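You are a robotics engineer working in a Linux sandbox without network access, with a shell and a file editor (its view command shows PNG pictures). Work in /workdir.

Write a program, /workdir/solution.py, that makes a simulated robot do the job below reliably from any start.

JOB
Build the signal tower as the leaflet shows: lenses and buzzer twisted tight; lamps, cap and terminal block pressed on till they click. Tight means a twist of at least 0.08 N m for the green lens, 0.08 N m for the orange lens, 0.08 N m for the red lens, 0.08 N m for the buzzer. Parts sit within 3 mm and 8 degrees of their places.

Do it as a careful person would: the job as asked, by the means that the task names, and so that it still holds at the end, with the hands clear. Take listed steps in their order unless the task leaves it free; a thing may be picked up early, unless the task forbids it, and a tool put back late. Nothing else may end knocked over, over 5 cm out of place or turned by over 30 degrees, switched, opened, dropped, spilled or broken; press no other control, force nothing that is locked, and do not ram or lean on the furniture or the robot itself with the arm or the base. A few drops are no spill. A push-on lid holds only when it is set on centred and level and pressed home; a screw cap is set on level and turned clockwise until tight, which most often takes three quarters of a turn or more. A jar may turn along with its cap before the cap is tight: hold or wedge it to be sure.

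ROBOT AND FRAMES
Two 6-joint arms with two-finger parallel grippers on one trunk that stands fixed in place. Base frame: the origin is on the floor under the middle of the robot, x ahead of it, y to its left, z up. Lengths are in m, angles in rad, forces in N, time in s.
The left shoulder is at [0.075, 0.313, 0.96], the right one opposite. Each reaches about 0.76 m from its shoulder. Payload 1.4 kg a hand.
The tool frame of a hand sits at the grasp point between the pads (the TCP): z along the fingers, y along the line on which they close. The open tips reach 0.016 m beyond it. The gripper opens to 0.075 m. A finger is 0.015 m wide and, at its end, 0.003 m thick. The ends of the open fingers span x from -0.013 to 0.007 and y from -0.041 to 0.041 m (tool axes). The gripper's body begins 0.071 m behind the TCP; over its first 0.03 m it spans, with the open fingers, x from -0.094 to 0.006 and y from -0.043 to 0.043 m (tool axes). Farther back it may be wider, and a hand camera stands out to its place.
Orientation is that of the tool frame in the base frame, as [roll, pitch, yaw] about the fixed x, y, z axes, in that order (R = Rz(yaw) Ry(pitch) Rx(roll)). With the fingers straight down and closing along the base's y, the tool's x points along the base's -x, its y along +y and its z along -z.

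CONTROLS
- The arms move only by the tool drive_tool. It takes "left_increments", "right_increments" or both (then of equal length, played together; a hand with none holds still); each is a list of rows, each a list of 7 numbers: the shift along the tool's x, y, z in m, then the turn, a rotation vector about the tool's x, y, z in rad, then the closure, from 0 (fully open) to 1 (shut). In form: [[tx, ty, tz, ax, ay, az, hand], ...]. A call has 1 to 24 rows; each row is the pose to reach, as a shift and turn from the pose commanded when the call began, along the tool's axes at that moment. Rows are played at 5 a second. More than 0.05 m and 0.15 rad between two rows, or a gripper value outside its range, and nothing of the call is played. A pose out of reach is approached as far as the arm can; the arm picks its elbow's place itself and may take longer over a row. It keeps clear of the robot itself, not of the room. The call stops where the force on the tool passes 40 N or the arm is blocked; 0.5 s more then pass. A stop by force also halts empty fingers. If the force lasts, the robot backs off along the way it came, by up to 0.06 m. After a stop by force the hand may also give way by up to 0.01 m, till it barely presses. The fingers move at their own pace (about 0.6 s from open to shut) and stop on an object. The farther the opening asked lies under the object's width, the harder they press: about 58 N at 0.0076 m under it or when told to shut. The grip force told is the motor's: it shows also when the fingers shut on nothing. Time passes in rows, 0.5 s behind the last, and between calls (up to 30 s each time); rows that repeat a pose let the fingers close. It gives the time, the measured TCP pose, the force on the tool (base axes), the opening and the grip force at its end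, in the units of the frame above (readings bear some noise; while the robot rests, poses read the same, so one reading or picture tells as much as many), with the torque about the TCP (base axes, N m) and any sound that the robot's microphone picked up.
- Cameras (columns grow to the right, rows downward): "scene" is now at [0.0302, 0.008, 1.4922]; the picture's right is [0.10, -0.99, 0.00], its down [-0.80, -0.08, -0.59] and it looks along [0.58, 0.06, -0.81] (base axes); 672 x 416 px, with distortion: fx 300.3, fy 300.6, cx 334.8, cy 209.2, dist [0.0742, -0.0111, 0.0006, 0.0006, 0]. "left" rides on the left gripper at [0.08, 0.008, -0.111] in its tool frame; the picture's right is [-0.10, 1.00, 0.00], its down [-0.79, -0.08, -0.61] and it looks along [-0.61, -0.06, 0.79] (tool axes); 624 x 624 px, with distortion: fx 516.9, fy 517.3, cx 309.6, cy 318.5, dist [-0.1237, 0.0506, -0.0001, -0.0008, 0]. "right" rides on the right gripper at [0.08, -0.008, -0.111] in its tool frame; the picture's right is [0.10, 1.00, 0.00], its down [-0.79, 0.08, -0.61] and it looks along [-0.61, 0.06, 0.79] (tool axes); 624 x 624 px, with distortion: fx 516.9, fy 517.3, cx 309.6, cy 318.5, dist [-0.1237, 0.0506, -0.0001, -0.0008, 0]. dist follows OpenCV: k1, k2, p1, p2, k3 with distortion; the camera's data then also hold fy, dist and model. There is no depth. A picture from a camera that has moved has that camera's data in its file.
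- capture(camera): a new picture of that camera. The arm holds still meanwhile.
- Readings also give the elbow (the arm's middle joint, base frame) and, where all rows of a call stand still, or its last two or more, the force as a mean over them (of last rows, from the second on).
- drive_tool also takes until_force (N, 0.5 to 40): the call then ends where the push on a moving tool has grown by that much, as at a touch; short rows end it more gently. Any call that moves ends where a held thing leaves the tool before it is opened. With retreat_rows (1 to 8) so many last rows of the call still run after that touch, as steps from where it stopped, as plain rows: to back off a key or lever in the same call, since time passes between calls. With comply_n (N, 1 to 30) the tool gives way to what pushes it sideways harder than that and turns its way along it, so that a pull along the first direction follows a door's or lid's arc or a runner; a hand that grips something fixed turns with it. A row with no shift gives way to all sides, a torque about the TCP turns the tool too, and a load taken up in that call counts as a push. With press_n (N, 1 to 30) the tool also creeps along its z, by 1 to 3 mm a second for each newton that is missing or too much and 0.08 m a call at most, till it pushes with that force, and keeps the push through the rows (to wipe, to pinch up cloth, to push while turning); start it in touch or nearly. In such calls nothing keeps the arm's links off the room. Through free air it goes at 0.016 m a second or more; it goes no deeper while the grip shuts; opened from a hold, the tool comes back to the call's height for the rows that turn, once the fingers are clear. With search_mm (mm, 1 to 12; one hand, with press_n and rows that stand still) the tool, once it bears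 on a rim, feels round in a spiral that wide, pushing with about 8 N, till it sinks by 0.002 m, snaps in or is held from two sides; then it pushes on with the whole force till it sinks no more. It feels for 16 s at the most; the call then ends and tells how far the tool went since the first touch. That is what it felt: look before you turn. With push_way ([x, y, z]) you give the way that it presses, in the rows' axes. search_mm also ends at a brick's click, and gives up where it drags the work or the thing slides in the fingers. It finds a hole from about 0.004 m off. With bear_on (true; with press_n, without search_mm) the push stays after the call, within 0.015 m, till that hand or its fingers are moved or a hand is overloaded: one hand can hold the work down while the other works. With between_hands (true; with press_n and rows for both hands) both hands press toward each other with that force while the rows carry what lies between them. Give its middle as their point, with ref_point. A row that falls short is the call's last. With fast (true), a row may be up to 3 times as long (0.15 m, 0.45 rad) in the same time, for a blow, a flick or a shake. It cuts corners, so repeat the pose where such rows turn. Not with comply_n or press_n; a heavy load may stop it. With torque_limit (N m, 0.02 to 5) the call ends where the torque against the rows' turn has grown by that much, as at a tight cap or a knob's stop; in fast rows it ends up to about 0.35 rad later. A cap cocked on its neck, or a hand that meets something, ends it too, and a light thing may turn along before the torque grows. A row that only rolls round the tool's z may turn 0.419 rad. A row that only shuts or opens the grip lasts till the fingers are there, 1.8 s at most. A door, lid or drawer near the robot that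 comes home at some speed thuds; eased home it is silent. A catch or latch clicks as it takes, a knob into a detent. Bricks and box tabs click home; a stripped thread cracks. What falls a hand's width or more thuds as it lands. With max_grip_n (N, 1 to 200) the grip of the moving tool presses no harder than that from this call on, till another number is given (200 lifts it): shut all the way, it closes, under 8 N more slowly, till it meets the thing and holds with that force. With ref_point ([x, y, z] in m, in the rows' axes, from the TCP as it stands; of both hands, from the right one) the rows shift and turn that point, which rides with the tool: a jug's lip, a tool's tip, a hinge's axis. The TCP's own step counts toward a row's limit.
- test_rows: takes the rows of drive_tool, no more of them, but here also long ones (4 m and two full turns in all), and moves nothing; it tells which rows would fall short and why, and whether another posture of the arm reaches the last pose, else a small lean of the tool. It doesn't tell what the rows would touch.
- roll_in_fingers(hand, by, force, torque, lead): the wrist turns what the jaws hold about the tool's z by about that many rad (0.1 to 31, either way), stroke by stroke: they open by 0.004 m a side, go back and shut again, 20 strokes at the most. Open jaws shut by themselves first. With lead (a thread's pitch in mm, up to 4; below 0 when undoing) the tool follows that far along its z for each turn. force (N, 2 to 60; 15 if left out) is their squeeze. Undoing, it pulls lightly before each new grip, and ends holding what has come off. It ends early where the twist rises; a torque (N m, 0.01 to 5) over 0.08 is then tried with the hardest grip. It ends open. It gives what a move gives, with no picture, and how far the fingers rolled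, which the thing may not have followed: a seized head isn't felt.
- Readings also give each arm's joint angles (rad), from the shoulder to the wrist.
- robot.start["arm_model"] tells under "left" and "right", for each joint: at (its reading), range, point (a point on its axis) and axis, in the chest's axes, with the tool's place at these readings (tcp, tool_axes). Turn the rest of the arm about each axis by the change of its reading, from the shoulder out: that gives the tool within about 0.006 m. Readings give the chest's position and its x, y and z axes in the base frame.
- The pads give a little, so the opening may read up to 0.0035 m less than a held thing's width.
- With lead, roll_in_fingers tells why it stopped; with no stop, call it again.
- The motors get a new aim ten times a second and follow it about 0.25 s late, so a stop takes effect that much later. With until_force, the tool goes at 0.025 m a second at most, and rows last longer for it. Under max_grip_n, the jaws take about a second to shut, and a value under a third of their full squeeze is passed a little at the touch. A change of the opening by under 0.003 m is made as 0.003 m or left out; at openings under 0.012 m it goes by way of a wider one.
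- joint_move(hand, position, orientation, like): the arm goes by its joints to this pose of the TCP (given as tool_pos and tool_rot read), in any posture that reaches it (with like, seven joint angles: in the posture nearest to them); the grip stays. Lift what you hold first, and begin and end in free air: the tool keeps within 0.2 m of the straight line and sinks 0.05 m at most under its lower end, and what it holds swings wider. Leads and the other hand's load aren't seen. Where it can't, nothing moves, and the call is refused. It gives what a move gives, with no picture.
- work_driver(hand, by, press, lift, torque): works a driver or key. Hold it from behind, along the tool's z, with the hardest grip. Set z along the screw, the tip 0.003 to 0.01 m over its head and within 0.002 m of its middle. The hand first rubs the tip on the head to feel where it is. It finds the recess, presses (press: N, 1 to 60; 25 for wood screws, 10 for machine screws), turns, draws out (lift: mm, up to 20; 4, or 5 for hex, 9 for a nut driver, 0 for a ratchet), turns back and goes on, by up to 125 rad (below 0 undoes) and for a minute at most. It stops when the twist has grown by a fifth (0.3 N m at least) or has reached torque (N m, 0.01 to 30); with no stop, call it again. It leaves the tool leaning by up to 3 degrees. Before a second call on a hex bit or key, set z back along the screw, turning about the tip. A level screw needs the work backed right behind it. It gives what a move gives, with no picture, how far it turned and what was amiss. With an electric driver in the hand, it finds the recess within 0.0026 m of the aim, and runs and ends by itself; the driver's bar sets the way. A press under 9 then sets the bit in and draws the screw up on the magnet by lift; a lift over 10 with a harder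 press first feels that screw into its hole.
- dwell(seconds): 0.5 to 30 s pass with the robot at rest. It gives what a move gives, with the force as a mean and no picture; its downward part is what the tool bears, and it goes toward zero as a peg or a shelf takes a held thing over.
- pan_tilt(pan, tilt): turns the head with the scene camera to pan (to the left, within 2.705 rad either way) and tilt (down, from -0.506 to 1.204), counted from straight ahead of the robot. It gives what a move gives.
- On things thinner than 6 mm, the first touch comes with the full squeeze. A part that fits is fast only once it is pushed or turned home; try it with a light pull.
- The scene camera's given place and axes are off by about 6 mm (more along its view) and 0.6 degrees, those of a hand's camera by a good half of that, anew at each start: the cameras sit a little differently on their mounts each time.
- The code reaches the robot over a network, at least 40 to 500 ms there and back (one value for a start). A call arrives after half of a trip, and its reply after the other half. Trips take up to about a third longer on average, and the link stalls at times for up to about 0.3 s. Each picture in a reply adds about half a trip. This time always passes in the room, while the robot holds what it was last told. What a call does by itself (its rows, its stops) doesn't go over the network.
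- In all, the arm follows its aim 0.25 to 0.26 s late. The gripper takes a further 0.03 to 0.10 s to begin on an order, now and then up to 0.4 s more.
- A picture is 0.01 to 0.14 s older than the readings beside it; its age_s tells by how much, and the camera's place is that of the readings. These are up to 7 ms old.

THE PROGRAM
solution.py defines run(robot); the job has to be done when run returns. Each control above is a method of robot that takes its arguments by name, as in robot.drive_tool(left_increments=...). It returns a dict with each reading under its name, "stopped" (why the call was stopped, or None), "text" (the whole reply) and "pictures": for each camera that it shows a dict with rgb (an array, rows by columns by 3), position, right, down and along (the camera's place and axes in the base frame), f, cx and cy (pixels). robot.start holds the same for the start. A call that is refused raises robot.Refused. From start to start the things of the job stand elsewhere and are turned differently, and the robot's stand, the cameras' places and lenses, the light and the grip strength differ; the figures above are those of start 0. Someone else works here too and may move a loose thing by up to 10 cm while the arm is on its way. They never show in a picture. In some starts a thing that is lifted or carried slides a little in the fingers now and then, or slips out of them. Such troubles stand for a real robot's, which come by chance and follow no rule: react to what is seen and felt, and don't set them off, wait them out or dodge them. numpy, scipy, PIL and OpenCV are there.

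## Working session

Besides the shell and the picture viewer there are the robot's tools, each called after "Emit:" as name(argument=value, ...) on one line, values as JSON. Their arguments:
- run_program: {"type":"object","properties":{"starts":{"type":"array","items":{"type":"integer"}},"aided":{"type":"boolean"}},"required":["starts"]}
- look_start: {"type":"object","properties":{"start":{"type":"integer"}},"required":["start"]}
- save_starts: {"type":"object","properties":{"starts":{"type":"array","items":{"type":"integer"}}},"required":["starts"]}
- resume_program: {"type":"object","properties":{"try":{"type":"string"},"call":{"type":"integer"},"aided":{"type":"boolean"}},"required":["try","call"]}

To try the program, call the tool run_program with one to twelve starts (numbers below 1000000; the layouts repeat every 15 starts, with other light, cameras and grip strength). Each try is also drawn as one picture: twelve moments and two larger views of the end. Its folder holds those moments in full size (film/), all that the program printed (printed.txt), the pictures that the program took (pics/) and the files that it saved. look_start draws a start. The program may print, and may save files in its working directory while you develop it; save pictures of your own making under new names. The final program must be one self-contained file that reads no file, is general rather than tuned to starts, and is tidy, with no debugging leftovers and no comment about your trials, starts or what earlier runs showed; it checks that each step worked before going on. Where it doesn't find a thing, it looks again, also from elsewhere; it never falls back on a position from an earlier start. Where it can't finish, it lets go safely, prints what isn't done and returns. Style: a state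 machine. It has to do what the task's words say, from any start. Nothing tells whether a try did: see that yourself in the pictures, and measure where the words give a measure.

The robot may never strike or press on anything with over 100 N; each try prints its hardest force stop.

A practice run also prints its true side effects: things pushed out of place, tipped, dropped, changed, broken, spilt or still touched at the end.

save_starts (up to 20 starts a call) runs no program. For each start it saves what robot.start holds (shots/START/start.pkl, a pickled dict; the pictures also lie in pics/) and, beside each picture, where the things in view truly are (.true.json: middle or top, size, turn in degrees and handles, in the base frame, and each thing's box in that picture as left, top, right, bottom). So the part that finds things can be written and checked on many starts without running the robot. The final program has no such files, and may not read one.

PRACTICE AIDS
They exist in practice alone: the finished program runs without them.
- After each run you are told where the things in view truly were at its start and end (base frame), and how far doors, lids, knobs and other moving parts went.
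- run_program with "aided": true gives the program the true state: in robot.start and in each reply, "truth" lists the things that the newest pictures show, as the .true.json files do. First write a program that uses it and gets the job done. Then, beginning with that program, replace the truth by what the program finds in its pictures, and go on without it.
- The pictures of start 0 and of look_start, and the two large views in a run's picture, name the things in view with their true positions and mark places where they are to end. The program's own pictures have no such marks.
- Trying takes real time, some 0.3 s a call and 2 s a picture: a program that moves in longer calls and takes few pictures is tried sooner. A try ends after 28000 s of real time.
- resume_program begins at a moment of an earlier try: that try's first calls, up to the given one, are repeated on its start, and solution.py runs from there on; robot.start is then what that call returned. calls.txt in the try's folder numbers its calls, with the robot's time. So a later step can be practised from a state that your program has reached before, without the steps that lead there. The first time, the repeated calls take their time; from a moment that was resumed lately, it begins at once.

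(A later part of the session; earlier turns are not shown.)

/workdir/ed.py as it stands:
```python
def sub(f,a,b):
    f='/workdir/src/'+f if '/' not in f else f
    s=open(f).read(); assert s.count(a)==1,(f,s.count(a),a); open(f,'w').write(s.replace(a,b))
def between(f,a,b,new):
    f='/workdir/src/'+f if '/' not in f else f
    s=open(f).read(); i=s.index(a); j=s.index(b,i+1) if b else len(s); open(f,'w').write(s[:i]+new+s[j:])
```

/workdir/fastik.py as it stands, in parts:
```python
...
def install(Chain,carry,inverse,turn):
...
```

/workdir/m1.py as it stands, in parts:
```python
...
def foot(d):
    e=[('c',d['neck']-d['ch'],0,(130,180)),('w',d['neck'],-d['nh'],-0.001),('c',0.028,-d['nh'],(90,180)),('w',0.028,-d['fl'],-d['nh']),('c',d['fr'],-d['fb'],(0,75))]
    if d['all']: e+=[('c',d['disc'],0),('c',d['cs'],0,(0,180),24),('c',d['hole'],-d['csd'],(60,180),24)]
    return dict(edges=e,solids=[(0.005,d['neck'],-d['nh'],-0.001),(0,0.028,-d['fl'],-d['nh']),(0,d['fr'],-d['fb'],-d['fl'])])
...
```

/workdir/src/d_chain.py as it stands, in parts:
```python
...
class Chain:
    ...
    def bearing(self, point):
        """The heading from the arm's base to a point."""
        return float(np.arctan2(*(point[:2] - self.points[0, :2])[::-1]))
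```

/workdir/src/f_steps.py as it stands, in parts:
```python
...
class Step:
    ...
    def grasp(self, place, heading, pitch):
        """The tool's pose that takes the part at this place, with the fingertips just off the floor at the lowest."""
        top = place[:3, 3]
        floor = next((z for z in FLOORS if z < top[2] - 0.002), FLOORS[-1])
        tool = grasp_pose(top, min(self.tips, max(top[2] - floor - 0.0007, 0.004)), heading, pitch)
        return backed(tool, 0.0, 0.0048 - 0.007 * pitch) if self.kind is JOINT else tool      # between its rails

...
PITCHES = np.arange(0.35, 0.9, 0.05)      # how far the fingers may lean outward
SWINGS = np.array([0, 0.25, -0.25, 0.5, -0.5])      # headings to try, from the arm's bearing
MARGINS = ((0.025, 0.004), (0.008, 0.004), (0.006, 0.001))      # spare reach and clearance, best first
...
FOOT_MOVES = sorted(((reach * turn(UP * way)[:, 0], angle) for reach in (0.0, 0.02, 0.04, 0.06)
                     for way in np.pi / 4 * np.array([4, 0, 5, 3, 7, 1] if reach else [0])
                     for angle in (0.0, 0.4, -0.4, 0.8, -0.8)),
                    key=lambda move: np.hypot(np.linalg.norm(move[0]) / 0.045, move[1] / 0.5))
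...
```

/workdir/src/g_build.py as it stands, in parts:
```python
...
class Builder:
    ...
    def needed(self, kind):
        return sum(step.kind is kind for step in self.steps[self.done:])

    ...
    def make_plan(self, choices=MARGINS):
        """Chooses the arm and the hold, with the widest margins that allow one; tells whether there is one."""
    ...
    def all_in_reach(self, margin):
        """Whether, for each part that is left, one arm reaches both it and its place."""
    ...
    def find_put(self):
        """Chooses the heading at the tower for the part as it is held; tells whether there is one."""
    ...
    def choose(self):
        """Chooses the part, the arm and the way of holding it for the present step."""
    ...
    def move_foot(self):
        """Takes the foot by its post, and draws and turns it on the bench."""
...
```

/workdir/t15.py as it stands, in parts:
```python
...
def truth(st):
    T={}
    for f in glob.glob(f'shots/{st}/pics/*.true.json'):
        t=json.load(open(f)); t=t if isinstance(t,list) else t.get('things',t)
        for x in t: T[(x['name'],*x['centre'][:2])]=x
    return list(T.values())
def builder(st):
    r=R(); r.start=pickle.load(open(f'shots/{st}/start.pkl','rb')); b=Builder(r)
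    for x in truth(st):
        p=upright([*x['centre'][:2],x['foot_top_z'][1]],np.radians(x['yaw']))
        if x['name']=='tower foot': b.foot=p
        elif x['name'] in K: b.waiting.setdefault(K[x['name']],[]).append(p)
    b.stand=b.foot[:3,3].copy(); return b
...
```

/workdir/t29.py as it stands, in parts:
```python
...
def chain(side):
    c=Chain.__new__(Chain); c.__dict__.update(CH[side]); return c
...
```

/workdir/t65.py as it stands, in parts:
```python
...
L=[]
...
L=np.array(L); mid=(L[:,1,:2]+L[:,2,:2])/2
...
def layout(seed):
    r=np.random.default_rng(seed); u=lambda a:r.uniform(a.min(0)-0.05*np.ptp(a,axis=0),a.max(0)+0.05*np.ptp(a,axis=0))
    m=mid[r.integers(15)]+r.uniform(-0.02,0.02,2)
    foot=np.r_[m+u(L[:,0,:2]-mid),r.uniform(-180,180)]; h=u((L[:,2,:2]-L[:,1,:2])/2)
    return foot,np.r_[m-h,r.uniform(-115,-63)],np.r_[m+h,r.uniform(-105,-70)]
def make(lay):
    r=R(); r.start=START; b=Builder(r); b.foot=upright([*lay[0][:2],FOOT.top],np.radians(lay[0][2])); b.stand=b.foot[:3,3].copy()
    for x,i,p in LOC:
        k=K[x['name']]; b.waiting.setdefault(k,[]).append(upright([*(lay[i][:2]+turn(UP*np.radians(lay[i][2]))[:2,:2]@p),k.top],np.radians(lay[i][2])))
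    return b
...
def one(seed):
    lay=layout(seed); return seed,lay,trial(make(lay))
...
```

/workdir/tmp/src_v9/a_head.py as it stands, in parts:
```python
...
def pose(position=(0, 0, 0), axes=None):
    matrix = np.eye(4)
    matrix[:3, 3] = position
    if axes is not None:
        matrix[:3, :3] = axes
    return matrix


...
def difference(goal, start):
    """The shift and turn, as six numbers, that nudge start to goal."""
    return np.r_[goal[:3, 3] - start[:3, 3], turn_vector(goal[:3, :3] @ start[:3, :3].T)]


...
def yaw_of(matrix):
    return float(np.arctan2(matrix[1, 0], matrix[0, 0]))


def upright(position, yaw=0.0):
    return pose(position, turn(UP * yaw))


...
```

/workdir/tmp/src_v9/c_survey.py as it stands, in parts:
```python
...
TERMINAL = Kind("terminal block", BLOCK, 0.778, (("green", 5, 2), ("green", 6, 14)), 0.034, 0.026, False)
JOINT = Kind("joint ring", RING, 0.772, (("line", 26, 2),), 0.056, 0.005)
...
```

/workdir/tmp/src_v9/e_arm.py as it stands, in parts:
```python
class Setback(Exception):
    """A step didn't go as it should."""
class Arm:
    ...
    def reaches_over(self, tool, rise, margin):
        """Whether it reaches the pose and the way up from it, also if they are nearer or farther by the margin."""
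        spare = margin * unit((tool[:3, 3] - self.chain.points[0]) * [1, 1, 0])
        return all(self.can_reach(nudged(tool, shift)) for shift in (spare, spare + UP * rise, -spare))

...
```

```bash
cd /workdir; cat src/e_arm.py; cat t69.py t65.py; cat fastik.py
```

```text
class Setback(Exception):
    """A step didn't go as it should."""


class Arm:
    """One arm with its camera. Poses are true ones: the arm learns how far its readings are off."""
    STIFFNESS = np.array([80.0, 80.0, 80.0, 10.0, 10.0, 10.0])      # of the joints, N m per rad
    WIDEST = 0.075
    TRUNK = 0.3               # how far the camera keeps from the robot's middle
    ROW = (0.048, 0.145)      # the longest shift and turn of one row
    # What is learnt: each joint's offset and gain, the first joint's play, the shift of the
    # arm's base, and where the thing in view is.
    OFFSETS, GAINS, PLAY, BASE, MARK = slice(0, 6), slice(6, 12), 12, slice(13, 16), slice(16, 18)
    SPREAD = np.array([0.012, 0.018, 0.018, 0.06, 0.04, 0.045] + [0.008] * 6 + [0.001] + [0.004] * 3 + [1, 1])
    WANDER = np.array([0.0] * 3 + [0.001] * 3 + [0.0] * 7 + [0.2 * MM] * 3 + [0, 0])

    def __init__(self, robot, side):
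        self.robot, self.side = robot, side
        self.chain = Chain(robot.start, side)
        self.errors = np.zeros(18)
        self.errors[self.PLAY] = 0.002
        # Amid its workspace the tool is read nearly right, whatever the joints' offsets are.
        spread = np.diag(self.SPREAD)
        spread[self.BASE, self.OFFSETS] = -self.chain.frames(Chain.MIDDLE)[1][:3] * self.SPREAD[self.OFFSETS]
        self.doubt = spread @ spread.T
        self.motors = self.chain.rest
        self.slack = 0.0              # where the first joint lies in its play, from -1 to 1
        self.closure = 0.0
        self.heard = ""
        self.parked = False
        self.take_readings(robot.start)
        self.mount = inverse(self.read_pose) @ View(robot.start["pictures"][side]).place
        self.follow()

    # -- what the arm knows

    def take_readings(self, reply):
        side = self.side
        axes = Rotation.from_euler("xyz", reply[side + "_tool_rot"]).as_matrix()
        self.read_pose = pose(reply[side + "_tool_pos"], axes)
        angles = np.array(reply[side + "_joint angles"])[self.chain.joints]
        motors = self.chain.solve(self.read_pose, angles)
        if motors is None:
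            motors = angles
        self.slack = float(np.clip(self.slack - (motors[0] - self.motors[0]) / self.play, -1, 1))
        self.motors = motors
        self.opening = reply[side + "_grip_width"]
        self.squeeze = reply[side + "_grip_force"]
        self.twist = reply[side + "_ft_torque"][2]
        self.heard += "".join(line for line in reply["text"].splitlines() if line.startswith("heard"))

    @property
    def play(self):
        return max(self.errors[self.PLAY], 0.0005)

    def links(self, errors):
        angles = self.motors + errors[self.OFFSETS] + errors[self.GAINS] * (self.motors - Chain.MIDDLE)
        angles[0] += errors[self.PLAY] * self.slack
        return angles

    def motors_for(self, links):
        gains = self.errors[self.GAINS]
        return (links - self.errors[self.OFFSETS] + gains * Chain.MIDDLE) / (1 + gains)

    def tool_by(self, errors):
        return pose(errors[self.BASE]) @ self.chain.place(self.links(errors))

    @property
    def tool(self):
        return self.tool_by(self.errors)

    def height_doubt(self, tool):
        """By how much the tool's height may be off at about this pose."""
        links = self.chain.solve(self.eased(tool))
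        rates = self.chain.frames(links)[1][2]
        row = np.r_[rates, rates * (links - Chain.MIDDLE), 0, UP, 0, 0]
        return float(np.sqrt(row @ self.doubt @ row))

    def expect(self, position, spread):
        """Names the place of the thing that the next sightings are of."""
        self.errors[self.MARK] = position[:2]
        self.doubt[self.MARK, :] = self.doubt[:, self.MARK] = 0
        self.doubt[self.MARK, self.MARK] = np.eye(2) * spread ** 2

    def learn(self, place, height, tilt_noise=0.008):
        """Takes in a sighting of an upright thing of known height; gives its corrected pose."""
        seen = inverse(self.tool) @ place

        def misfit(errors):
            thing = self.tool_by(errors) @ seen
            return np.r_[thing[:2, 3] - errors[self.MARK], thing[2, 3] - height, thing[:2, 2]]

        doubt = self.doubt + np.diag(self.WANDER ** 2)
        noise = np.diag(np.square([0.7 * MM] * 3 + [tilt_noise] * 2))
        estimate = self.errors
        for _ in range(3):
            miss = misfit(estimate)
            rates = np.array([(misfit(estimate + step) - miss) / 1e-6 for step in np.eye(18) * 1e-6]).T
            surprise = miss + rates @ (self.errors - estimate)
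            weight = np.linalg.inv(rates @ doubt @ rates.T + noise)
            gain = doubt @ rates.T @ weight
            estimate = self.errors - gain @ surprise
        if surprise @ weight @ surprise < 40:
            self.errors, self.doubt = estimate, doubt - gain @ rates @ doubt
        else:
            self.doubt += np.diag(np.square(4 * self.WANDER))
            self.expect(place[:3, 3], 0.005)
        return self.tool @ seen

    def look(self):
        tool = self.tool
        view = View(self.robot.capture(camera=self.side)["pictures"][self.side], tool @ self.mount)
        view.covers = [(fingers(self.opening), tool)]
        return view

    def find_fingers(self):
        """Corrects the camera's place on the hand by where the fingers show."""
        view = self.look()
        shape, tool = view.covers.pop()
        fit = locate(view, Shape(lines=shape.lines), tool, 0.013, 0.01, 0.01)
        if fit.support > 0.7:
            self.mount = inverse(fit.place) @ view.place
        return fit.support > 0.7

    # -- moving

    def follow(self):
        """Takes the measured pose as the commanded one."""
        self.aim, self.aim_pose = self.motors, self.read_pose
        self.course, self.lean = self.links(self.errors)[0], self.slack
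        self.trim = np.zeros(3)

    def can_reach(self, goal, elbow=0.55):
        """Whether the joints take the tool there, clear of the trunk and their limits, with the elbow bent this far."""
        links = self.chain.solve(nudged(goal, -self.errors[self.BASE]))
        if links is None or np.linalg.norm((goal @ self.mount)[:2, 3]) < self.TRUNK:
            return False
        motors = self.motors_for(links)
        return bool(min(links[2], motors[2]) > elbow
                    and (np.minimum(motors - self.chain.low, self.chain.high - motors) > 0.06).all())

    def reaches_over(self, tool, rise, margin):
        """Whether it reaches the pose and the way up from it, also if they are nearer or farther by the margin."""
        spare = margin * unit((tool[:3, 3] - self.chain.points[0]) * [1, 1, 0])
        return all(self.can_reach(nudged(tool, shift)) for shift in (spare, spare + UP * rise, -spare))

    def eased(self, goal):
        """The goal, with the fingers leant, and if need be turned, as far as it takes to reach it."""
        outward = unit(np.cross(goal[:3, 3] - self.chain.points[0], UP))
        for swing, lean in itertools.product((0, 0.3, -0.3, 0.6, -0.6), sorted(0.04 * np.arange(-12, 23), key=abs)):
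            option = nudged(nudged(goal, rotation=outward * lean), rotation=UP * swing)
            if self.can_reach(option, 0.65):
                return option
        raise Setback("a pose is out of reach")

    def command_for(self, goal, force=(0, 0, 0)):
        """The motor angles that put the tool at the goal, or push with the force from there."""
        links = self.chain.solve(nudged(goal, self.trim - self.errors[self.BASE]), self.links(self.errors))
        if links is None:
            raise Setback("a pose is out of reach")
        if abs(links[0] - self.course) > 0.0005:
            self.course, self.lean = links[0], -np.sign(links[0] - self.course)
        motors = self.motors_for(links) + self.chain.frames(links)[1][:3].T @ force / self.STIFFNESS
        motors[0] -= self.play * self.lean
        return np.clip(motors, self.chain.low + 0.01, self.chain.high - 0.01)

    def play_rows(self, commands, **options):
        for first in range(0, len(commands), 24):
            back = inverse(self.aim_pose)
            places = [self.chain.place(angles) for angles in commands[first:first + 24]]
            rows = [[*carry(back, p[:3, 3]), *turn_vector(back[:3, :3] @ p[:3, :3]), self.closure] for p in places]
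            reply = self.robot.drive_tool(**{self.side + "_increments": np.array(rows).tolist()}, **options)
            self.aim, self.aim_pose = commands[first:first + 24][-1], places[-1]
            self.take_readings(reply)
            if reply["stopped"] or "out of reach" in reply["text"]:
                self.follow()
                raise Setback(f"the {self.side} arm stopped: {reply['stopped'] or 'a pose is out of reach'}")

    def glide(self, commands, pace=1.0, least=2):
        """Goes through the motor angles, starting and ending gently."""
        knots = np.array([self.aim, *commands])
        spans = [np.abs(b - a) * [22, 22, 16, 12, 9, 9] for a, b in zip(knots, knots[1:])]
        length = np.cumsum([0.0] + [max(span.max(), span[1:4].sum() / 2, 1e-6) for span in spans])
        for count in itertools.count(max(least, int(np.ceil(1.5 * length[-1] / pace)))):
            share = np.linspace(0, 1, count + 1)
            along = length[-1] * share ** 2 * (3 - 2 * share)
            path = np.array([np.interp(along, length, column) for column in knots.T]).T
            places = [self.chain.place(angles) for angles in path]
            rows = np.array([difference(b, a) for a, b in zip(places, places[1:])])
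            if (np.linalg.norm(rows.reshape(-1, 2, 3), axis=2) < self.ROW).all():
                break
        self.play_rows([*path[1:], path[-1]])

    def move(self, *goals, force=(0, 0, 0), pace=1.0, least=2):
        self.glide([self.command_for(goal, force) for goal in goals], pace, least)

    def travel(self, *goals):
        """A move through free air, on which the fingers may lean otherwise than asked."""
        self.trim, self.parked = np.zeros(3), False
        self.move(*(self.eased(goal) for goal in goals))

    def settle(self, goal, level=0.6 * MM, height=1.2 * MM, tries=5):
        """Moves to the goal and works off what the joints' friction leaves of the way."""
        for _ in range(tries):
            self.move(goal, pace=0.5)
            miss = goal[:3, 3] - self.tool[:3, 3]
            if np.hypot(*miss[:2]) < level and abs(miss[2]) < height:
                break
            self.trim = np.clip(self.trim + 0.8 * miss, -0.012, 0.012)

    def relax(self):
        """Stops pushing, and stays where it is."""
        self.glide([self.motors])
        self.trim = np.zeros(3)

    def push(self, goal, force):
        """Pushes down from the goal for a moment; tells whether a click has been heard."""
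        forces = np.interp(np.arange(24), [-1, 9, 13, 22], [0, force, force, 0])
        with suppress(Setback):
            self.play_rows([self.command_for(goal, -UP * value) for value in forces])
        return "snap" in self.heard or "click" in self.heard

    def rock(self, goal, centre):
        """Rocks what it holds to and fro under a light push, so that it slips into a narrow seat."""
        waves = np.sin(np.linspace(0, 2 * np.pi, 48)[:, None] * [4, 5, 3])
        self.trim = np.zeros(3)
        with suppress(Setback):
            self.play_rows([self.command_for(nudged(swung(goal, centre, 0.07 * z), (0.003 * x, 0.003 * y, 0)), -4 * UP)
                            for x, y, z in waves])

    def slide(self, goal, floor):
        """Slides toward the goal under a light push, till it is there, held up or sunk to the floor."""
        start, self.trim = pose(self.tool[:3, 3], goal[:3, :3]), np.zeros(3)
        way = unit((goal - start)[:3, 3] * [1, 1, 0])
        for lead in np.arange(0.002, 0.03, 0.002):
            if (goal - self.tool)[:3, 3] @ way < 0.6 * MM:
                return True
            if self.tool[2, 3] < floor or lead - (self.tool - start)[:3, 3] @ way > 0.014:
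                break
            self.move(nudged(start, way * lead), force=-3 * UP, least=3)
        return False

    def drag(self, goal, width):
        """Draws a heavy thing of this width along the bench, as hard as it takes; tells whether it got there."""
        force = 6
        for _ in range(25):
            start, way = self.tool[:3, 3], (goal - self.tool)[:3, 3] * [1, 1, 0]
            if force > 20 or abs(self.opening - width) > 0.005:
                break
            if np.linalg.norm(way) < 0.01:
                return True
            with suppress(Setback):
                self.move(nudged(goal, 0.01 * unit(way) - way), force=force * unit(way) + 4 * UP, pace=0.5, least=4)
            force += 1.5 if (self.tool[:3, 3] - start) @ unit(way) < 0.005 else 0
        return False

    def set_opening(self, opening):
        self.closure = float(np.clip(1 - opening / self.WIDEST, 0, 1))
        self.play_rows([self.motors] * 3)

    def grip(self, force):
        self.closure, self.trim = 1.0, np.zeros(3)
        for _ in range(4):
            before = self.opening
            self.play_rows([self.motors] * 4, max_grip_n=force)
            if self.squeeze > 0.6 * force or abs(self.opening - before) < 0.0005:
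                break

    def aside(self, height):
        """A pose out of the head's view of the tower, and out of the other arm's way."""
        heading = 0.5 if self.side == "left" else -0.12
        position = self.chain.points[0] + 0.27 * turn(UP * heading)[:, 0]
        return pose([*position[:2], height], tool_axes(heading, 0.35))

    def park(self):
        goal = self.aside(1.08)
        reply = self.robot.joint_move(hand=self.side, position=goal[:3, 3].tolist(),
                                      orientation=Rotation.from_matrix(goal[:3, :3]).as_euler("xyz").tolist())
        self.take_readings(reply)
        self.follow()
        self.parked = True
        if not reply["stopped"]:
            self.aim, self.aim_pose = self.chain.solve(goal, self.motors), goal
from t65 import *
import fastik, dv
def simulate(b):
    out=[]; moves=[]; f0=b.foot.copy(); b.stand=f0[:3,3].copy(); guard=0
    while b.done<13 and guard<6:
        try:
            st=b.choose()
            if st==b.approach and b.step.kind in(JOINT,TERMINAL):
                b.yaw_known=True
                if not b.make_plan(): st=b.make_room
            if st==b.make_room:
                guard+=1; b.make_room(); d=difference(b.target,f0); moves.append('@%d (%.0f,%.0f) %.0fdeg'%(b.done,d[0]*1e3,d[1]*1e3,np.degrees(d[5]))); b.foot=b.target; continue
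        except Setback as e: guard+=1; moves.append('@%d NONE'%b.done); continue
        out.append('%s%.2f'%(b.arm.side[0].upper(),b.plan.pitch)); k=b.step.kind
        b.waiting[k]=[p for p in b.waiting[k] if p is not b.part]; b.done+=1
    return b.done,moves,out
def one(seed):
    lay=layout(seed); t=time.time(); return seed,lay,simulate(make(lay)),time.time()-t
if __name__=='__main__':
    b=make(layout(0)); c=b.arms[0].chain; r=np.random.default_rng(0); worst=-1
    ov=Chain.overreach; Chain.overreach=lambda s,g:-1
    for i in range(300):
        q=np.array([r.uniform(-1,1),r.uniform(.5,1.5),r.uniform(0.1,.4),r.uniform(-1,1),r.uniform(.7,2.4),r.uniform(-1,1)]); worst=max(worst,ov(c,c.place(q)))
    print('worst overreach of real poses',worst,c.lengths); Chain.overreach=ov
    if len(sys.argv)<4: fastik.install(Chain,carry,inverse,turn)
    n=0
    with Pool(2) as p:
        for seed,lay,(done,moves,out),t in p.imap(one,range(int(sys.argv[1]),int(sys.argv[2]))):
            if moves or done<13: print(seed,lay[0],'OK  ' if done==13 else 'FAIL',moves,*out[:1],*out[-3:],'%.0fs'%t,flush=True)
from t15 import *
from multiprocessing import Pool
L=[]
for st in range(15):
    T=truth(st); g=lambda n:[x for x in T if x['name']==n][0]
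    L.append([np.r_[g(n)['centre'][:2],g(n)['yaw']] for n in('tower foot','tower fittings board','tower parts board')])
L=np.array(L); mid=(L[:,1,:2]+L[:,2,:2])/2
T0=truth(0)
def local(x,b): return (turn(-UP*np.radians(b[2]))[:2,:2])@(np.array(x['centre'][:2])-b[:2])
LOC=[(x,1 if x['name'] in('joint ring','buzzer','tower cap','terminal block') else 2) for x in T0 if x['name'] in K]
LOC=[(x,i,local(x,L[0,i])) for x,i in LOC]
START=pickle.load(open('shots/0/start.pkl','rb'))
def layout(seed):
    r=np.random.default_rng(seed); u=lambda a:r.uniform(a.min(0)-0.05*np.ptp(a,axis=0),a.max(0)+0.05*np.ptp(a,axis=0))
    m=mid[r.integers(15)]+r.uniform(-0.02,0.02,2)
    foot=np.r_[m+u(L[:,0,:2]-mid),r.uniform(-180,180)]; h=u((L[:,2,:2]-L[:,1,:2])/2)
    return foot,np.r_[m-h,r.uniform(-115,-63)],np.r_[m+h,r.uniform(-105,-70)]
def make(lay):
    r=R(); r.start=START; b=Builder(r); b.foot=upright([*lay[0][:2],FOOT.top],np.radians(lay[0][2])); b.stand=b.foot[:3,3].copy()
    for x,i,p in LOC:
        k=K[x['name']]; b.waiting.setdefault(k,[]).append(upright([*(lay[i][:2]+turn(UP*np.radians(lay[i][2]))[:2,:2]@p),k.top],np.radians(lay[i][2])))
    return b
def trial(b):
    out=[]
    for i,s in enumerate(b.steps):
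        b.done=i
        try:
            b.choose()
            if s.kind in(JOINT,TERMINAL): b.plan=b.make_plan(True)
            out.append('%s%.2f'%(b.arm.side[0].upper(),b.plan.pitch))
        except Setback as e: out.append(' XXX ')
        b.waiting[s.kind]=[p for p in b.waiting[s.kind] if p is not b.part]
    return out
def one(seed):
    lay=layout(seed); return seed,lay,trial(make(lay))
if __name__=='__main__':
    print('mid',mid.min(0),mid.max(0),'foot-mid',(L[:,0,:2]-mid).min(0),(L[:,0,:2]-mid).max(0)); print(np.c_[mid,L[:,0,:2]-mid].round(3).T)
    with Pool(4) as p: Rs=p.map(one,range(int(sys.argv[1])))
    bad=[r for r in Rs if ' XXX ' in r[2]]; print(len(bad),'of',len(Rs))
    for s,lay,out in bad: print(s,lay[0],lay[1],*out)
"""dev: closed-form stand-in for Chain.solve, for planning statistics"""
import numpy as np, math
def install(Chain,carry,inverse,turn):
    def prep(c):
        moved,P=np.eye(4),[]
        for point,axis,angle in zip(c.points,c.axes,c.MIDDLE-c.rest):
            P.append(carry(moved,point)); s=turn(axis*angle); m=np.eye(4); m[:3,:3]=s; m[:3,3]=point-s@point; moved=moved@m
        T=moved@c.tool; W=np.array([P[5][0],P[5][1],P[4][2]])
        a=lambda v: math.atan2(-v[2],v[0])
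        c._g=dict(W=carry(inverse(T),W),P0=P[0],r1=P[1][0]-P[0][0],z1=P[1][2],L1=np.linalg.norm(P[2]-P[1]),L2=np.linalg.norm(P[3]-P[2]),L3=P[3][2]-W[2],a1=a(P[2]-P[1]),a2=a(P[3]-P[2]))
    def solve(c,goal,near=None):
        if not hasattr(c,'_g'): prep(c)
        g=c._g; W=goal[:3,:3]@g['W']+goal[:3,3]; dx,dy=W[0]-g['P0'][0],W[1]-g['P0'][1]; q0=math.atan2(dy,dx); co,si=math.cos(q0),math.sin(q0)
        z=goal[:3,2]; zr,zt,zz=z[0]*co+z[1]*si,-z[0]*si+z[1]*co,z[2]; n=math.hypot(zr,zz)
        r=math.hypot(dx,dy)-g['L3']*zr/n-g['r1']; h=W[2]-g['L3']*zz/n-g['z1']; d=math.hypot(r,h); L1,L2=g['L1'],g['L2']
        k=(d*d-L1*L1-L2*L2)/(2*L1*L2)
        if abs(k)>1: return None
        e=math.acos(k); a1=math.atan2(-h,r)-math.atan2(L2*math.sin(e),L1+L2*math.cos(e))
        M=c.MIDDLE; q1=M[1]+a1-g['a1']; q2=M[2]+e-(g['a2']-g['a1']); q3=M[3]+(math.atan2(-zz,zr)-math.pi/2)-(q1-M[1])-(q2-M[2])
        q4=M[4]-math.asin(zt)
        ax=np.array([-zz/n*co,-zz/n*si,zr/n])      # ahead, across the fingers
        x=-goal[:3,0]; q5=math.atan2(np.cross(ax,x)@z,ax@x)
        q=np.array([q0,q1,q2,q3,q4,q5])
        return q if (q>=c.low).all() and (q<=c.high).all() else None
    old=Chain.solve; Chain.solve=solve; return old
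```

```bash
cd /workdir; cat > t70.py <<'E'
from t65 import *
import fastik
fastik.install(Chain,carry,inverse,turn)
def why(b,margin):
    for step in b.steps:
        for place in b.waiting[step.kind][:b.needed(step.kind)]:
            tops = np.r_[b.foot[:2, 3], step.top], place[:3, 3]
            res={}
            for arm in b.arms:
                res[arm.side]=[''.join('#' if arm.reaches_over(step.grasp(pose(top), arm.chain.bearing(top), p), step.clears+0.015, margin) else '.' for p in PITCHES) for top in tops]
            ok=any(any(x=='#' and y=='#' for x,y in zip(*r)) for r in res.values())
            ok2=any(any(x=='#' and y=='#' for x,y in list(zip(*r))[::-2]) for r in res.values())
            if not ok2: print('  ',step.kind.name,place[:2,3].round(3),ok,res)
for seed in map(int,sys.argv[1:]):
    lay=layout(seed); print(seed,lay); why(make(lay),0.008)
E
python3 t70.py 5 8 21 4 34 93 129 19 2>&1 | awk '!s[$0]++' | head -70; cat t15.py | head -30
```

```text
5 (array([  0.4 ,   0.16, -41.99]), array([   0.41,   -0.04, -112.46]), array([  0.43,   0.46, -70.03]))
   terminal block [ 0.34 -0.01] False {'left': ['###########', '...........'], 'right': ['..#########', '...........']}
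   joint ring [ 0.31 -0.1 ] False {'left': ['###########', '...........'], 'right': ['..#########', '...........']}
   joint ring [ 0.31 -0.1 ] False {'left': ['###########', '...........'], 'right': ['...########', '...........']}
   joint ring [ 0.31 -0.1 ] False {'left': ['###########', '...........'], 'right': ['....#######', '...........']}
8 (array([  0.48,   0.23, -39.21]), array([   0.42,   -0.08, -109.44]), array([  0.44,   0.48, -88.24]))
   terminal block [ 0.34 -0.05] False {'left': ['###########', '...........'], 'right': ['..........#', '...........']}
   joint ring [ 0.31 -0.13] False {'left': ['###########', '...........'], 'right': ['..........#', '...........']}
   joint ring [ 0.31 -0.13] False {'left': ['###########', '...........'], 'right': ['...........', '...........']}
21 (array([  0.41,   0.12, 173.09]), array([  0.46,  -0.14, -65.17]), array([  0.48,   0.37, -81.34]))
   joint ring [ 0.35 -0.1 ] True {'left': ['###########', '...........'], 'right': ['...########', '####.......']}
4 (array([  0.36,   0.23, -44.46]), array([  0.38,  -0.03, -69.67]), array([  0.44,   0.49, -85.96]))
   terminal block [ 0.3  -0.06] False {'left': ['###########', '...........'], 'right': ['.....######', '...........']}
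   joint ring [0.27 0.02] False {'left': ['###########', '...........'], 'right': ['....#######', '...........']}
   joint ring [0.35 0.05] False {'left': ['###########', '...........'], 'right': ['....#######', '...........']}
   joint ring [0.27 0.02] False {'left': ['###########', '...........'], 'right': ['.....######', '...........']}
   joint ring [0.35 0.05] False {'left': ['###########', '...........'], 'right': ['.....######', '...........']}
   joint ring [0.27 0.02] False {'left': ['###########', '...........'], 'right': ['......#####', '...........']}
   joint ring [0.35 0.05] False {'left': ['###########', '...........'], 'right': ['......#####', '...........']}
   joint ring [0.27 0.02] False {'left': ['###########', '...........'], 'right': ['.......####', '...........']}
   joint ring [0.35 0.05] False {'left': ['###########', '...........'], 'right': ['.......####', '...........']}
34 (array([  0.59,   0.1 , 103.87]), array([  0.53,  -0.21, -87.91]), array([  0.6 ,   0.43, -71.25]))
   joint ring [ 0.45 -0.3 ] False {'left': ['....#######', '...........'], 'right': ['...........', '###########']}
   joint ring [ 0.53 -0.3 ] False {'left': ['....#######', '...........'], 'right': ['...........', '###########']}
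   buzzer [ 0.61 -0.12] False {'left': ['....#######', '...........'], 'right': ['...........', '..#########']}
   cap [ 0.62 -0.3 ] False {'left': ['.....######', '...........'], 'right': ['...........', '.##########']}
93 (array([   0.43,    0.17, -159.57]), array([  0.4 ,  -0.12, -75.26]), array([   0.48,    0.44, -103.85]))
   joint ring [ 0.29 -0.06] False {'left': ['###########', '...........'], 'right': ['....#######', '...........']}
   joint ring [ 0.29 -0.06] False {'left': ['###########', '...........'], 'right': ['.....######', '...........']}
   joint ring [ 0.37 -0.04] True {'left': ['###########', '...........'], 'right': ['.....######', '######.....']}
   joint ring [ 0.29 -0.06] False {'left': ['###########', '...........'], 'right': ['......#####', '...........']}
   joint ring [ 0.37 -0.04] False {'left': ['###########', '...........'], 'right': ['......#####', '######.....']}
129 (array([  0.47,   0.1 , 105.33]), array([  0.37,  -0.2 , -67.29]), array([  0.44,   0.36, -94.96]))
   joint ring [ 0.26 -0.15] False {'left': ['###########', '...........'], 'right': ['.##########', '...........']}
   joint ring [ 0.33 -0.12] True {'left': ['###########', '...........'], 'right': ['.##########', '##.........']}
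   joint ring [ 0.26 -0.15] False {'left': ['###########', '...........'], 'right': ['..#########', '...........']}
   joint ring [ 0.33 -0.12] False {'left': ['###########', '...........'], 'right': ['..#########', '##.........']}
   joint ring [ 0.26 -0.15] False {'left': ['###########', '...........'], 'right': ['...########', '...........']}
   joint ring [ 0.33 -0.12] False {'left': ['###########', '...........'], 'right': ['...########', '##.........']}
   joint ring [ 0.26 -0.15] False {'left': ['###########', '...........'], 'right': ['....#######', '...........']}
   joint ring [ 0.33 -0.12] False {'left': ['###########', '...........'], 'right': ['....#######', '##.........']}
19 (array([ 0.37,  0.03, 78.55]), array([  0.4 ,  -0.24, -98.79]), array([  0.46,   0.35, -72.93]))
   joint ring [ 0.34 -0.14] False {'left': ['#####......', '...........'], 'right': ['...........', '###########']}
   joint ring [ 0.31 -0.31] False {'left': ['#####......', '.........##'], 'right': ['...........', '#######....']}
   joint ring [ 0.39 -0.32] False {'left': ['#####......', '...........'], 'right': ['...........', '###########']}
from dv import *
class R: pass
K={'terminal block':TERMINAL,'joint ring':JOINT,'buzzer':SOUNDER,'tower cap':LID,**{k.name:k for k in[*LAMPS.values(),*LENSES.values()]}}
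def truth(st):
    T={}
    for f in glob.glob(f'shots/{st}/pics/*.true.json'):
        t=json.load(open(f)); t=t if isinstance(t,list) else t.get('things',t)
        for x in t: T[(x['name'],*x['centre'][:2])]=x
    return list(T.values())
def builder(st):
    r=R(); r.start=pickle.load(open(f'shots/{st}/start.pkl','rb')); b=Builder(r)
    for x in truth(st):
        p=upright([*x['centre'][:2],x['foot_top_z'][1]],np.radians(x['yaw']))
        if x['name']=='tower foot': b.foot=p
        elif x['name'] in K: b.waiting.setdefault(K[x['name']],[]).append(p)
    b.stand=b.foot[:3,3].copy(); return b
if __name__=='__main__':
  for st in map(int,sys.argv[1:]):
    b=builder(st); out=[]
    for i,s in enumerate(b.steps):
        b.done=i
        if not b.waiting.get(s.kind): out.append('  ?  '); continue
        try:
            b.choose()
            if not s.kind.round: b.plan=b.make_plan(True)
            out.append('%s%.2f'%(b.arm.side[0].upper(),b.plan.pitch))
        except Setback as e: out.append(' XXX ')
        b.waiting[s.kind]=[p for p in b.waiting[s.kind] if p is not b.part]
    print('%2d'%st,*out)
```

```bash
cd /workdir; cat ed.py; cat > tmp/e100.py <<'E'
from ed import *
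between('src/g_build.py','    def all_in_reach(self, margin):','    def find_put(self):','''    def all_in_reach(self, margin):
        """Whether, for each part that is left, one arm reaches both it and its place."""
        def reaches(arm, pitch, step, top):
            return any(arm.reaches_over(step.grasp(pose(top), heading, pitch), step.clears + 0.015, margin)
                       for heading in arm.chain.bearing(top) + SWINGS)

        return all(any(reaches(arm, pitch, step, np.r_[self.foot[:2, 3], step.top])
                       and reaches(arm, pitch, step, place[:3, 3]) for pitch in PITCHES[::-1] for arm in self.arms)
                   for step in reversed(self.steps[self.done:])
                   for place in self.waiting[step.kind][:self.needed(step.kind)])

    def find_target(self, suits):
        """Seeks the least move of the foot from where it first stood that suits; tells whether there is one."""
        foot, plan, self.target = self.foot, self.plan, None
        for shift, angle in FOOT_MOVES:
            self.foot = upright(self.stand + shift, yaw_of(foot) + angle)
            if (self.step.kind is TERMINAL or not angle) and self.make_plan(MARGINS[:2]) and suits():
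                self.target = self.foot
                break
        self.foot, self.plan = foot, plan
        return self.target is not None

''')
E
grep -n "def between" -A8 ed.py; python3 - <<'E'
import sys; sys.path.insert(0,'/workdir')
from t65 import *
for st in range(15):
    T=truth(st); r=np.array([x['centre'][:2] for x in T if x['name']=='joint ring']); f=[x for x in T if x['name']=='tower foot'][0]
    print(st,'foot',np.round(f['centre'][:2],2),round(f['yaw']),'rings',r.round(2).tolist(), L[st,1].round(2), L[st,2].round(2))
E
```

```text
def sub(f,a,b):
    f='/workdir/src/'+f if '/' not in f else f
    s=open(f).read(); assert s.count(a)==1,(f,s.count(a),a); open(f,'w').write(s.replace(a,b))
def between(f,a,b,new):
    f='/workdir/src/'+f if '/' not in f else f
    s=open(f).read(); i=s.index(a); j=s.index(b,i+1) if b else len(s); open(f,'w').write(s[:i]+new+s[j:])
4:def between(f,a,b,new):
5-    f='/workdir/src/'+f if '/' not in f else f
6-    s=open(f).read(); i=s.index(a); j=s.index(b,i+1) if b else len(s); open(f,'w').write(s[:i]+new+s[j:])
0 foot [0.53 0.09] 159 rings [[0.44, -0.11], [0.48, -0.28], [0.52, -0.09], [0.56, -0.26]] [  0.54  -0.17 -76.  ] [  0.56   0.41 -84.  ]
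1 foot [0.53 0.09] -75 rings [[0.36, -0.21], [0.44, -0.37], [0.43, -0.17], [0.51, -0.33]] [  0.47  -0.25 -63.  ] [  0.46   0.37 -91.  ]
2 foot [0.51 0.04] -104 rings [[0.38, -0.19], [0.43, -0.36], [0.46, -0.17], [0.51, -0.34]] [  0.48  -0.25 -74.  ] [  0.46   0.3  -91.  ]
3 foot [0.56 0.01] -5 rings [[0.36, -0.24], [0.43, -0.4], [0.44, -0.21], [0.51, -0.37]] [  0.47  -0.29 -66.  ] [  0.55   0.28 -85.  ]
4 foot [0.42 0.14] 67 rings [[0.41, -0.1], [0.36, -0.27], [0.48, -0.12], [0.43, -0.29]] [   0.46   -0.2  -107.  ] [  0.47   0.42 -97.  ]
5 foot [0.5 0.2] 89 rings [[0.36, 0.05], [0.33, -0.12], [0.43, 0.04], [0.41, -0.13]] [  0.42  -0.05 -99.  ] [  0.5    0.46 -89.  ]
6 foot [0.52 0.02] 3 rings [[0.42, -0.26], [0.46, -0.43], [0.49, -0.24], [0.54, -0.41]] [  0.52  -0.32 -76.  ] [   0.51    0.31 -102.  ]
7 foot [0.52 0.02] -128 rings [[0.45, -0.17], [0.44, -0.35], [0.53, -0.18], [0.52, -0.35]] [  0.52  -0.26 -94.  ] [  0.53   0.34 -71.  ]
8 foot [0.47 0.03] -178 rings [[0.31, -0.17], [0.32, -0.35], [0.39, -0.17], [0.4, -0.34]] [  0.4   -0.25 -87.  ] [  0.43   0.38 -72.  ]
9 foot [ 0.52 -0.04] -157 rings [[0.37, -0.22], [0.32, -0.39], [0.44, -0.24], [0.4, -0.41]] [   0.42   -0.32 -104.  ] [  0.47   0.23 -82.  ]
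10 foot [0.44 0.16] -89 rings [[0.32, 0.01], [0.32, -0.16], [0.4, 0.01], [0.4, -0.16]] [  0.4   -0.08 -89.  ] [  0.42   0.49 -77.  ]
11 foot [0.57 0.08] -40 rings [[0.38, -0.14], [0.39, -0.32], [0.46, -0.13], [0.47, -0.31]] [  0.46  -0.22 -85.  ] [  0.54   0.39 -86.  ]
12 foot [0.48 0.1 ] -41 rings [[0.48, -0.12], [0.43, -0.28], [0.56, -0.14], [0.5, -0.31]] [   0.53   -0.22 -109.  ] [  0.54   0.42 -95.  ]
13 foot [0.57 0.03] 36 rings [[0.46, -0.14], [0.39, -0.31], [0.54, -0.18], [0.47, -0.34]] [   0.5    -0.26 -113.  ] [  0.52   0.3  -79.  ]
14 foot [0.49 0.16] 161 rings [[0.33, -0.02], [0.34, -0.2], [0.41, -0.02], [0.42, -0.2]] [  0.42  -0.11 -89.  ] [  0.45   0.43 -84.  ]
```

```bash
cd /workdir; sed -i "s#between('src/g_build.py'#between('g_build.py'#" tmp/e100.py; cat >> tmp/e100.py <<'E'
between('g_build.py','''        if np.linalg.norm(self.reviewed - self.foot[:3, 3]) > 0.02:''','    def move_foot(self):','''        if np.linalg.norm(self.reviewed - self.foot[:3, 3]) > 0.02:
            self.reviewed = self.foot[:3, 3].copy()
            if not self.all_in_reach(0.008) and self.find_target(lambda: self.all_in_reach(0.02)):
                return self.move_foot
        return self.approach

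    def make_room(self):
        """Seeks a pose for the foot at which the present step can be done, and if possible the others too."""
        if self.find_target(lambda: self.all_in_reach(0.02)) or self.find_target(self.has_room):
            return self.move_foot
        raise Setback("it and its place aren't within one arm's reach")

''')
E
PYTHONPATH=. python3 tmp/e100.py; python3 - <<'E'
s=open('/workdir/src/g_build.py').read()
i=s.index('    def all_in_reach'); print(s[i:i+1800])
E
```

```text
    def all_in_reach(self, margin):
        """Whether, for each part that is left, one arm reaches both it and its place."""
        def reaches(arm, pitch, step, top):
            return any(arm.reaches_over(step.grasp(pose(top), heading, pitch), step.clears + 0.015, margin)
                       for heading in arm.chain.bearing(top) + SWINGS)

        return all(any(reaches(arm, pitch, step, np.r_[self.foot[:2, 3], step.top])
                       and reaches(arm, pitch, step, place[:3, 3]) for pitch in PITCHES[::-1] for arm in self.arms)
                   for step in reversed(self.steps[self.done:])
                   for place in self.waiting[step.kind][:self.needed(step.kind)])

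    def find_target(self, suits):
        """Seeks the least move of the foot from where it first stood that suits; tells whether there is one."""
        foot, plan, self.target = self.foot, self.plan, None
        for shift, angle in FOOT_MOVES:
            self.foot = upright(self.stand + shift, yaw_of(foot) + angle)
            if (self.step.kind is TERMINAL or not angle) and self.make_plan(MARGINS[:2]) and suits():
                self.target = self.foot
                break
        self.foot, self.plan = foot, plan
        return self.target is not None

    def find_put(self):
        """Chooses the heading at the tower for the part as it is held; tells whether there is one."""
        bearing = self.arm.chain.bearing(self.home()[:3, 3])
        choices = bearing + SWINGS if self.step.kind.round else self.plan.put + np.array([0, np.pi])
        for margins, self.plan.put in itertools.product((*MARGINS, (-0.004, -0.002)), choices):
            if self.can_put(self.arm, self.tool_for(0), margins):
                return True
        return False

    def part_grasp(self):
        
```

```bash
cd /workdir; cat > tmp/e101.py <<'E'
from ed import *
between('g_build.py','    def find_target(self, suits):','    def find_put(self):','''    def find_target(self, for_all):
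        """Seeks the least move of the foot that brings this step, or all steps, within reach; tells if there is one."""
        foot, plan, self.target = self.foot, self.plan, None
        for shift, angle in FOOT_MOVES:
            self.foot = upright(self.stand + shift, yaw_of(foot) + angle)
            worth = self.step.kind is TERMINAL if angle else np.linalg.norm((self.foot - foot)[:2, 3]) > 0.015
            if worth and self.make_plan([(0.018, 0.004)]) and (not for_all or self.all_in_reach(0.018)):
                self.target = self.foot
                break
        self.foot, self.plan = foot, plan
        return self.target is not None

''')
sub('g_build.py',"self.find_target(lambda: self.all_in_reach(0.02)):\n                return self.move_foot\n        return self.approach","self.find_target(for_all=True):\n                return self.move_foot\n        return self.approach")
sub('g_build.py',"if self.find_target(lambda: self.all_in_reach(0.02)) or self.find_target(self.has_room):","if self.find_target(for_all=True) or self.find_target(for_all=False):")
E
PYTHONPATH=. python3 tmp/e101.py; python3 mk.py devrun.py; cat > t69.py <<'E'
from t65 import *
import fastik, dv
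def simulate(b):
    out=[]; moves=[]; f0=b.foot.copy(); b.stand=f0[:3,3].copy(); guard=0
    while b.done<13 and guard<5:
        try:
            st=b.choose()
            if st==b.approach and b.step.kind in(JOINT,TERMINAL):
                b.yaw_known=True
                if not b.make_plan(): st=b.make_room
            if st==b.make_room: st=b.make_room()
            if st==b.move_foot:
                guard+=1; d=difference(b.target,f0); moves.append('@%d (%.0f,%.0f) %.0fdeg'%(b.done,d[0]*1e3,d[1]*1e3,np.degrees(d[5]))); b.foot=b.target; continue
        except Setback as e: guard+=5; moves.append('@%d NONE'%b.done); continue
        out.append('%s%.2f'%(b.arm.side[0].upper(),b.plan.pitch)); k=b.step.kind
        b.waiting[k]=[p for p in b.waiting[k] if p is not b.part]; b.done+=1
    return b.done,moves,out
def one(seed):
    t=time.time()
    if seed<0: return seed,[None],simulate(builder(-seed-1)),time.time()-t
    lay=layout(seed); return seed,lay,simulate(make(lay)),time.time()-t
if __name__=='__main__':
    if len(sys.argv)<4: fastik.install(Chain,carry,inverse,turn)
    with Pool(2) as p:
        for seed,lay,(done,moves,out),t in p.imap(one,range(int(sys.argv[1]),int(sys.argv[2]))):
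            if moves or done<13 or seed<0: print(seed,lay[0],'OK  ' if done==13 else 'FAIL',moves,*out[:1],*out[-3:],'%.0fs'%t,flush=True)
E
cat dv.py | head; time timeout 550 python3 t69.py -15 140
```

```text
"""dev helpers around the sources"""
import os
os.environ["OPENBLAS_NUM_THREADS"]="1"
import glob,pickle,json,sys,time
for _f in sorted(glob.glob('/workdir/src/*.py')): exec(compile(open(_f).read(),_f,'exec'))
np.set_printoptions(precision=2,suppress=True,linewidth=170)
from vis import load
def overlay(items,out='tmp/a.png',size=380,cols=5,gamma=0.7):
    """items: (view,[(shape,place)],label)"""
    ims=[]
-15 None OK   [] L0.35 L0.50 L0.40 R0.85 3s
-14 None OK   [] R0.80 R0.75 R0.75 R0.80 3s
-13 None OK   [] R0.45 R0.65 R0.65 R0.70 4s
-12 None OK   [] R0.70 R0.85 L0.75 R0.85 3s
-11 None OK   [] L0.35 L0.35 L0.35 R0.75 2s
-10 None OK   [] R0.35 R0.45 R0.50 R0.50 3s
-9 None OK   [] R0.35 R0.45 R0.45 R0.50 3s
-8 None OK   [] R0.45 R0.60 R0.60 R0.65 4s
-7 None OK   [] R0.65 R0.60 R0.60 R0.65 3s
-6 None OK   [] L0.35 L0.35 L0.35 L0.70 3s
-5 None OK   [] R0.75 R0.60 R0.65 R0.65 2smultiprocessing.pool.RemoteTraceback: 
"""
Traceback (most recent call last):
  File "/workdir/t69.py", line 20, in one
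    if seed<0: return seed,[None],simulate(builder(-seed-1)),time.time()-t
                                  ~~~~~~~~^^^^^^^^^^^^^^^^^^
  File "/workdir/t69.py", line 7, in simulate
    st=b.choose()
  File "/workdir/src/g_build.py", line 308, in choose
    if not self.all_in_reach(0.008) and self.find_target(for_all=True):
           ~~~~~~~~~~~~~~~~~^^^^^^^
  File "/workdir/src/g_build.py", line 181, in all_in_reach
    return all(any(reaches(arm, pitch, step, np.r_[self.foot[:2, 3], step.top])
  File "/workdir/src/g_build.py", line 184, in <genexpr>
    for place in self.waiting[step.kind][:self.needed(step.kind)])
                 ~~~~~~~~~~~~^^^^^^^^^^^
KeyError: Kind(name='cap', shape=Shape(profiles=[array([[ 0.  ,  0.  ,  0.  ],
       [ 0.03,  0.  ,  0.2 ],
       [ 0.03, -0.  ,  0.2 ],
       [ 0.03, -0.01,  0.  ],
       [ 0.  , -0.01,  0.  ]])], lines=[], tubes=[(np.float64(0.0), np.float64(0.026000000000000002), np.float64(-0.0022), np.float64(0.0)), (np.float64(0.0), np.float64(0.028), np.float64(-0.014), np.float64(-0.0021000000000000003))], blocks=[]), top=0.774, spots=(('pale', 10, 0), ('pale', 22, 2)), width=0.056, height=0.014, round=True)
"""

The above exception was the direct cause of the following exception:

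Traceback (most recent call last):
  File "/workdir/t69.py", line 25, in <module>
    for seed,lay,(done,moves,out),t in p.imap(one,range(int(sys.argv[1]),int(sys.argv[2]))):
                                       ~~~~~~^^^^^^^^^^^^^^^^^^^^^^^^^^^^^^^^^^^^^^^^^^^^^^
KeyError: Kind(name='cap', shape=Shape(profiles=[array([[ 0.  ,  0.  ,  0.  ],
       [ 0.03,  0.  ,  0.2 ],
       [ 0.03, -0.  ,  0.2 ],
       [ 0.03, -0.01,  0.  ],
       [ 0.  , -0.01,  0.  ]])], lines=[], tubes=[(np.float64(0.0), np.float64(0.026000000000000002), np.float64(-0.0022), np.float64(0.0)), (np.float64(0.0), np.float64(0.028), np.float64(-0.014), np.float64(-0.0021000000000000003))], blocks=[]), top=0.774, spots=(('pale', 10, 0), ('pale', 22, 2)), width=0.056, height=0.014, round=True)

real	0m17.190s
user	0m32.674s
sys	0m0.301s
```

```bash
cd /workdir; sed -i 's/    out=\[\]; moves=\[\]; f0/    [b.waiting.setdefault(s.kind,[upright([.5,-.25,s.kind.top],0)]) for s in b.steps]\n    out=[]; moves=[]; f0/' t69.py; time timeout 560 python3 t69.py -4 150
```

```text
-4 None OK   [] R0.75 R0.65 R0.70 R0.70 3s
-3 None OK   [] R0.35 R0.60 R0.60 R0.65 4s
-2 None OK   [] R0.50 R0.75 R0.75 R0.80 3s
-1 None OK   [] L0.80 R0.75 R0.75 R0.80 4s
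1 [  0.62   0.   -27.6 ] OK   ['@0 (-14,-14) 0deg'] R0.85 R0.75 R0.80 R0.80 4s
4 [  0.36   0.23 -44.46] OK   ['@0 (0,0) -23deg'] R0.60 L0.35 L0.35 L0.50 4s
16 [   0.4     0.05 -172.2 ] OK   ['@0 (60,0) -23deg'] R0.45 R0.45 R0.50 R0.50 13s
27 [  0.52   0.13 104.28] OK   ['@0 (-60,0) -46deg'] R0.80 R0.70 R0.75 R0.75 14s
29 [   0.41    0.12 -172.54] OK   ['@0 (0,0) -23deg'] L0.35 R0.55 R0.55 R0.60 3s
34 [  0.59   0.1  103.87] FAIL ['@0 (-40,0) 0deg', '@0 NONE'] 25s
49 [   0.58    0.12 -175.11] OK   ['@0 (-28,-28) 0deg'] R0.80 R0.85 R0.85 R0.85 6s
50 [ 0.59  0.06 52.89] OK   ['@0 (-40,0) -23deg'] R0.80 R0.75 R0.75 R0.80 6s
53 [ 0.58  0.04 59.92] OK   ['@0 (-40,0) -23deg'] R0.80 R0.65 R0.70 R0.70 6s
68 [ 0.57  0.08 69.4 ] OK   ['@0 (-40,0) 0deg', '@0 (-28,-28) -23deg'] R0.75 R0.70 R0.70 R0.75 9s
69 [  0.59   0.12 114.01] OK   ['@0 (-60,0) 0deg'] L0.50 R0.85 R0.85 R0.85 10s
73 [   0.6     0.06 -168.48] OK   ['@0 (-20,0) 0deg'] L0.65 R0.85 L0.65 R0.85 4s
81 [0.56 0.12 1.11] OK   ['@0 (-14,-14) 0deg'] L0.65 L0.70 R0.85 R0.85 4s
93 [   0.43    0.17 -159.57] OK   ['@0 (40,0) 23deg'] R0.55 L0.60 L0.35 R0.85 6s
96 [ 0.55  0.1  66.57] OK   ['@0 (-40,0) 0deg'] R0.85 R0.70 R0.75 R0.75 6s
97 [ 0.54 -0.01 88.77] OK   ['@0 (0,0) 23deg'] L0.85 R0.60 R0.60 R0.65 3s
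99 [ 0.51  0.17 24.58] OK   ['@0 (-20,0) 0deg'] L0.35 L0.60 L0.50 R0.85 2s
124 [  0.56   0.05 158.  ] OK   ['@0 (0,0) 23deg'] R0.70 R0.75 R0.80 R0.80 3s
129 [  0.47   0.1  105.33] OK   ['@0 (-28,-28) 23deg'] R0.50 R0.45 L0.35 R0.50 6s
132 [ 0.61  0.13 39.56] FAIL ['@0 NONE'] 41s
142 [  0.61   0.14 146.97] OK   ['@10 (-42,-42) 0deg'] L0.65 R0.80 R0.85 R0.85 26s
143 [  0.56   0.03 137.53] OK   ['@0 (-14,-14) 23deg'] R0.50 R0.65 R0.65 R0.70 5s
147 [  0.58   0.14 -78.21] OK   ['@0 (-60,0) 0deg'] R0.60 R0.85 R0.85 R0.85 10s
real	4m15.816s
user	8m9.392s
sys	0m1.881s
```

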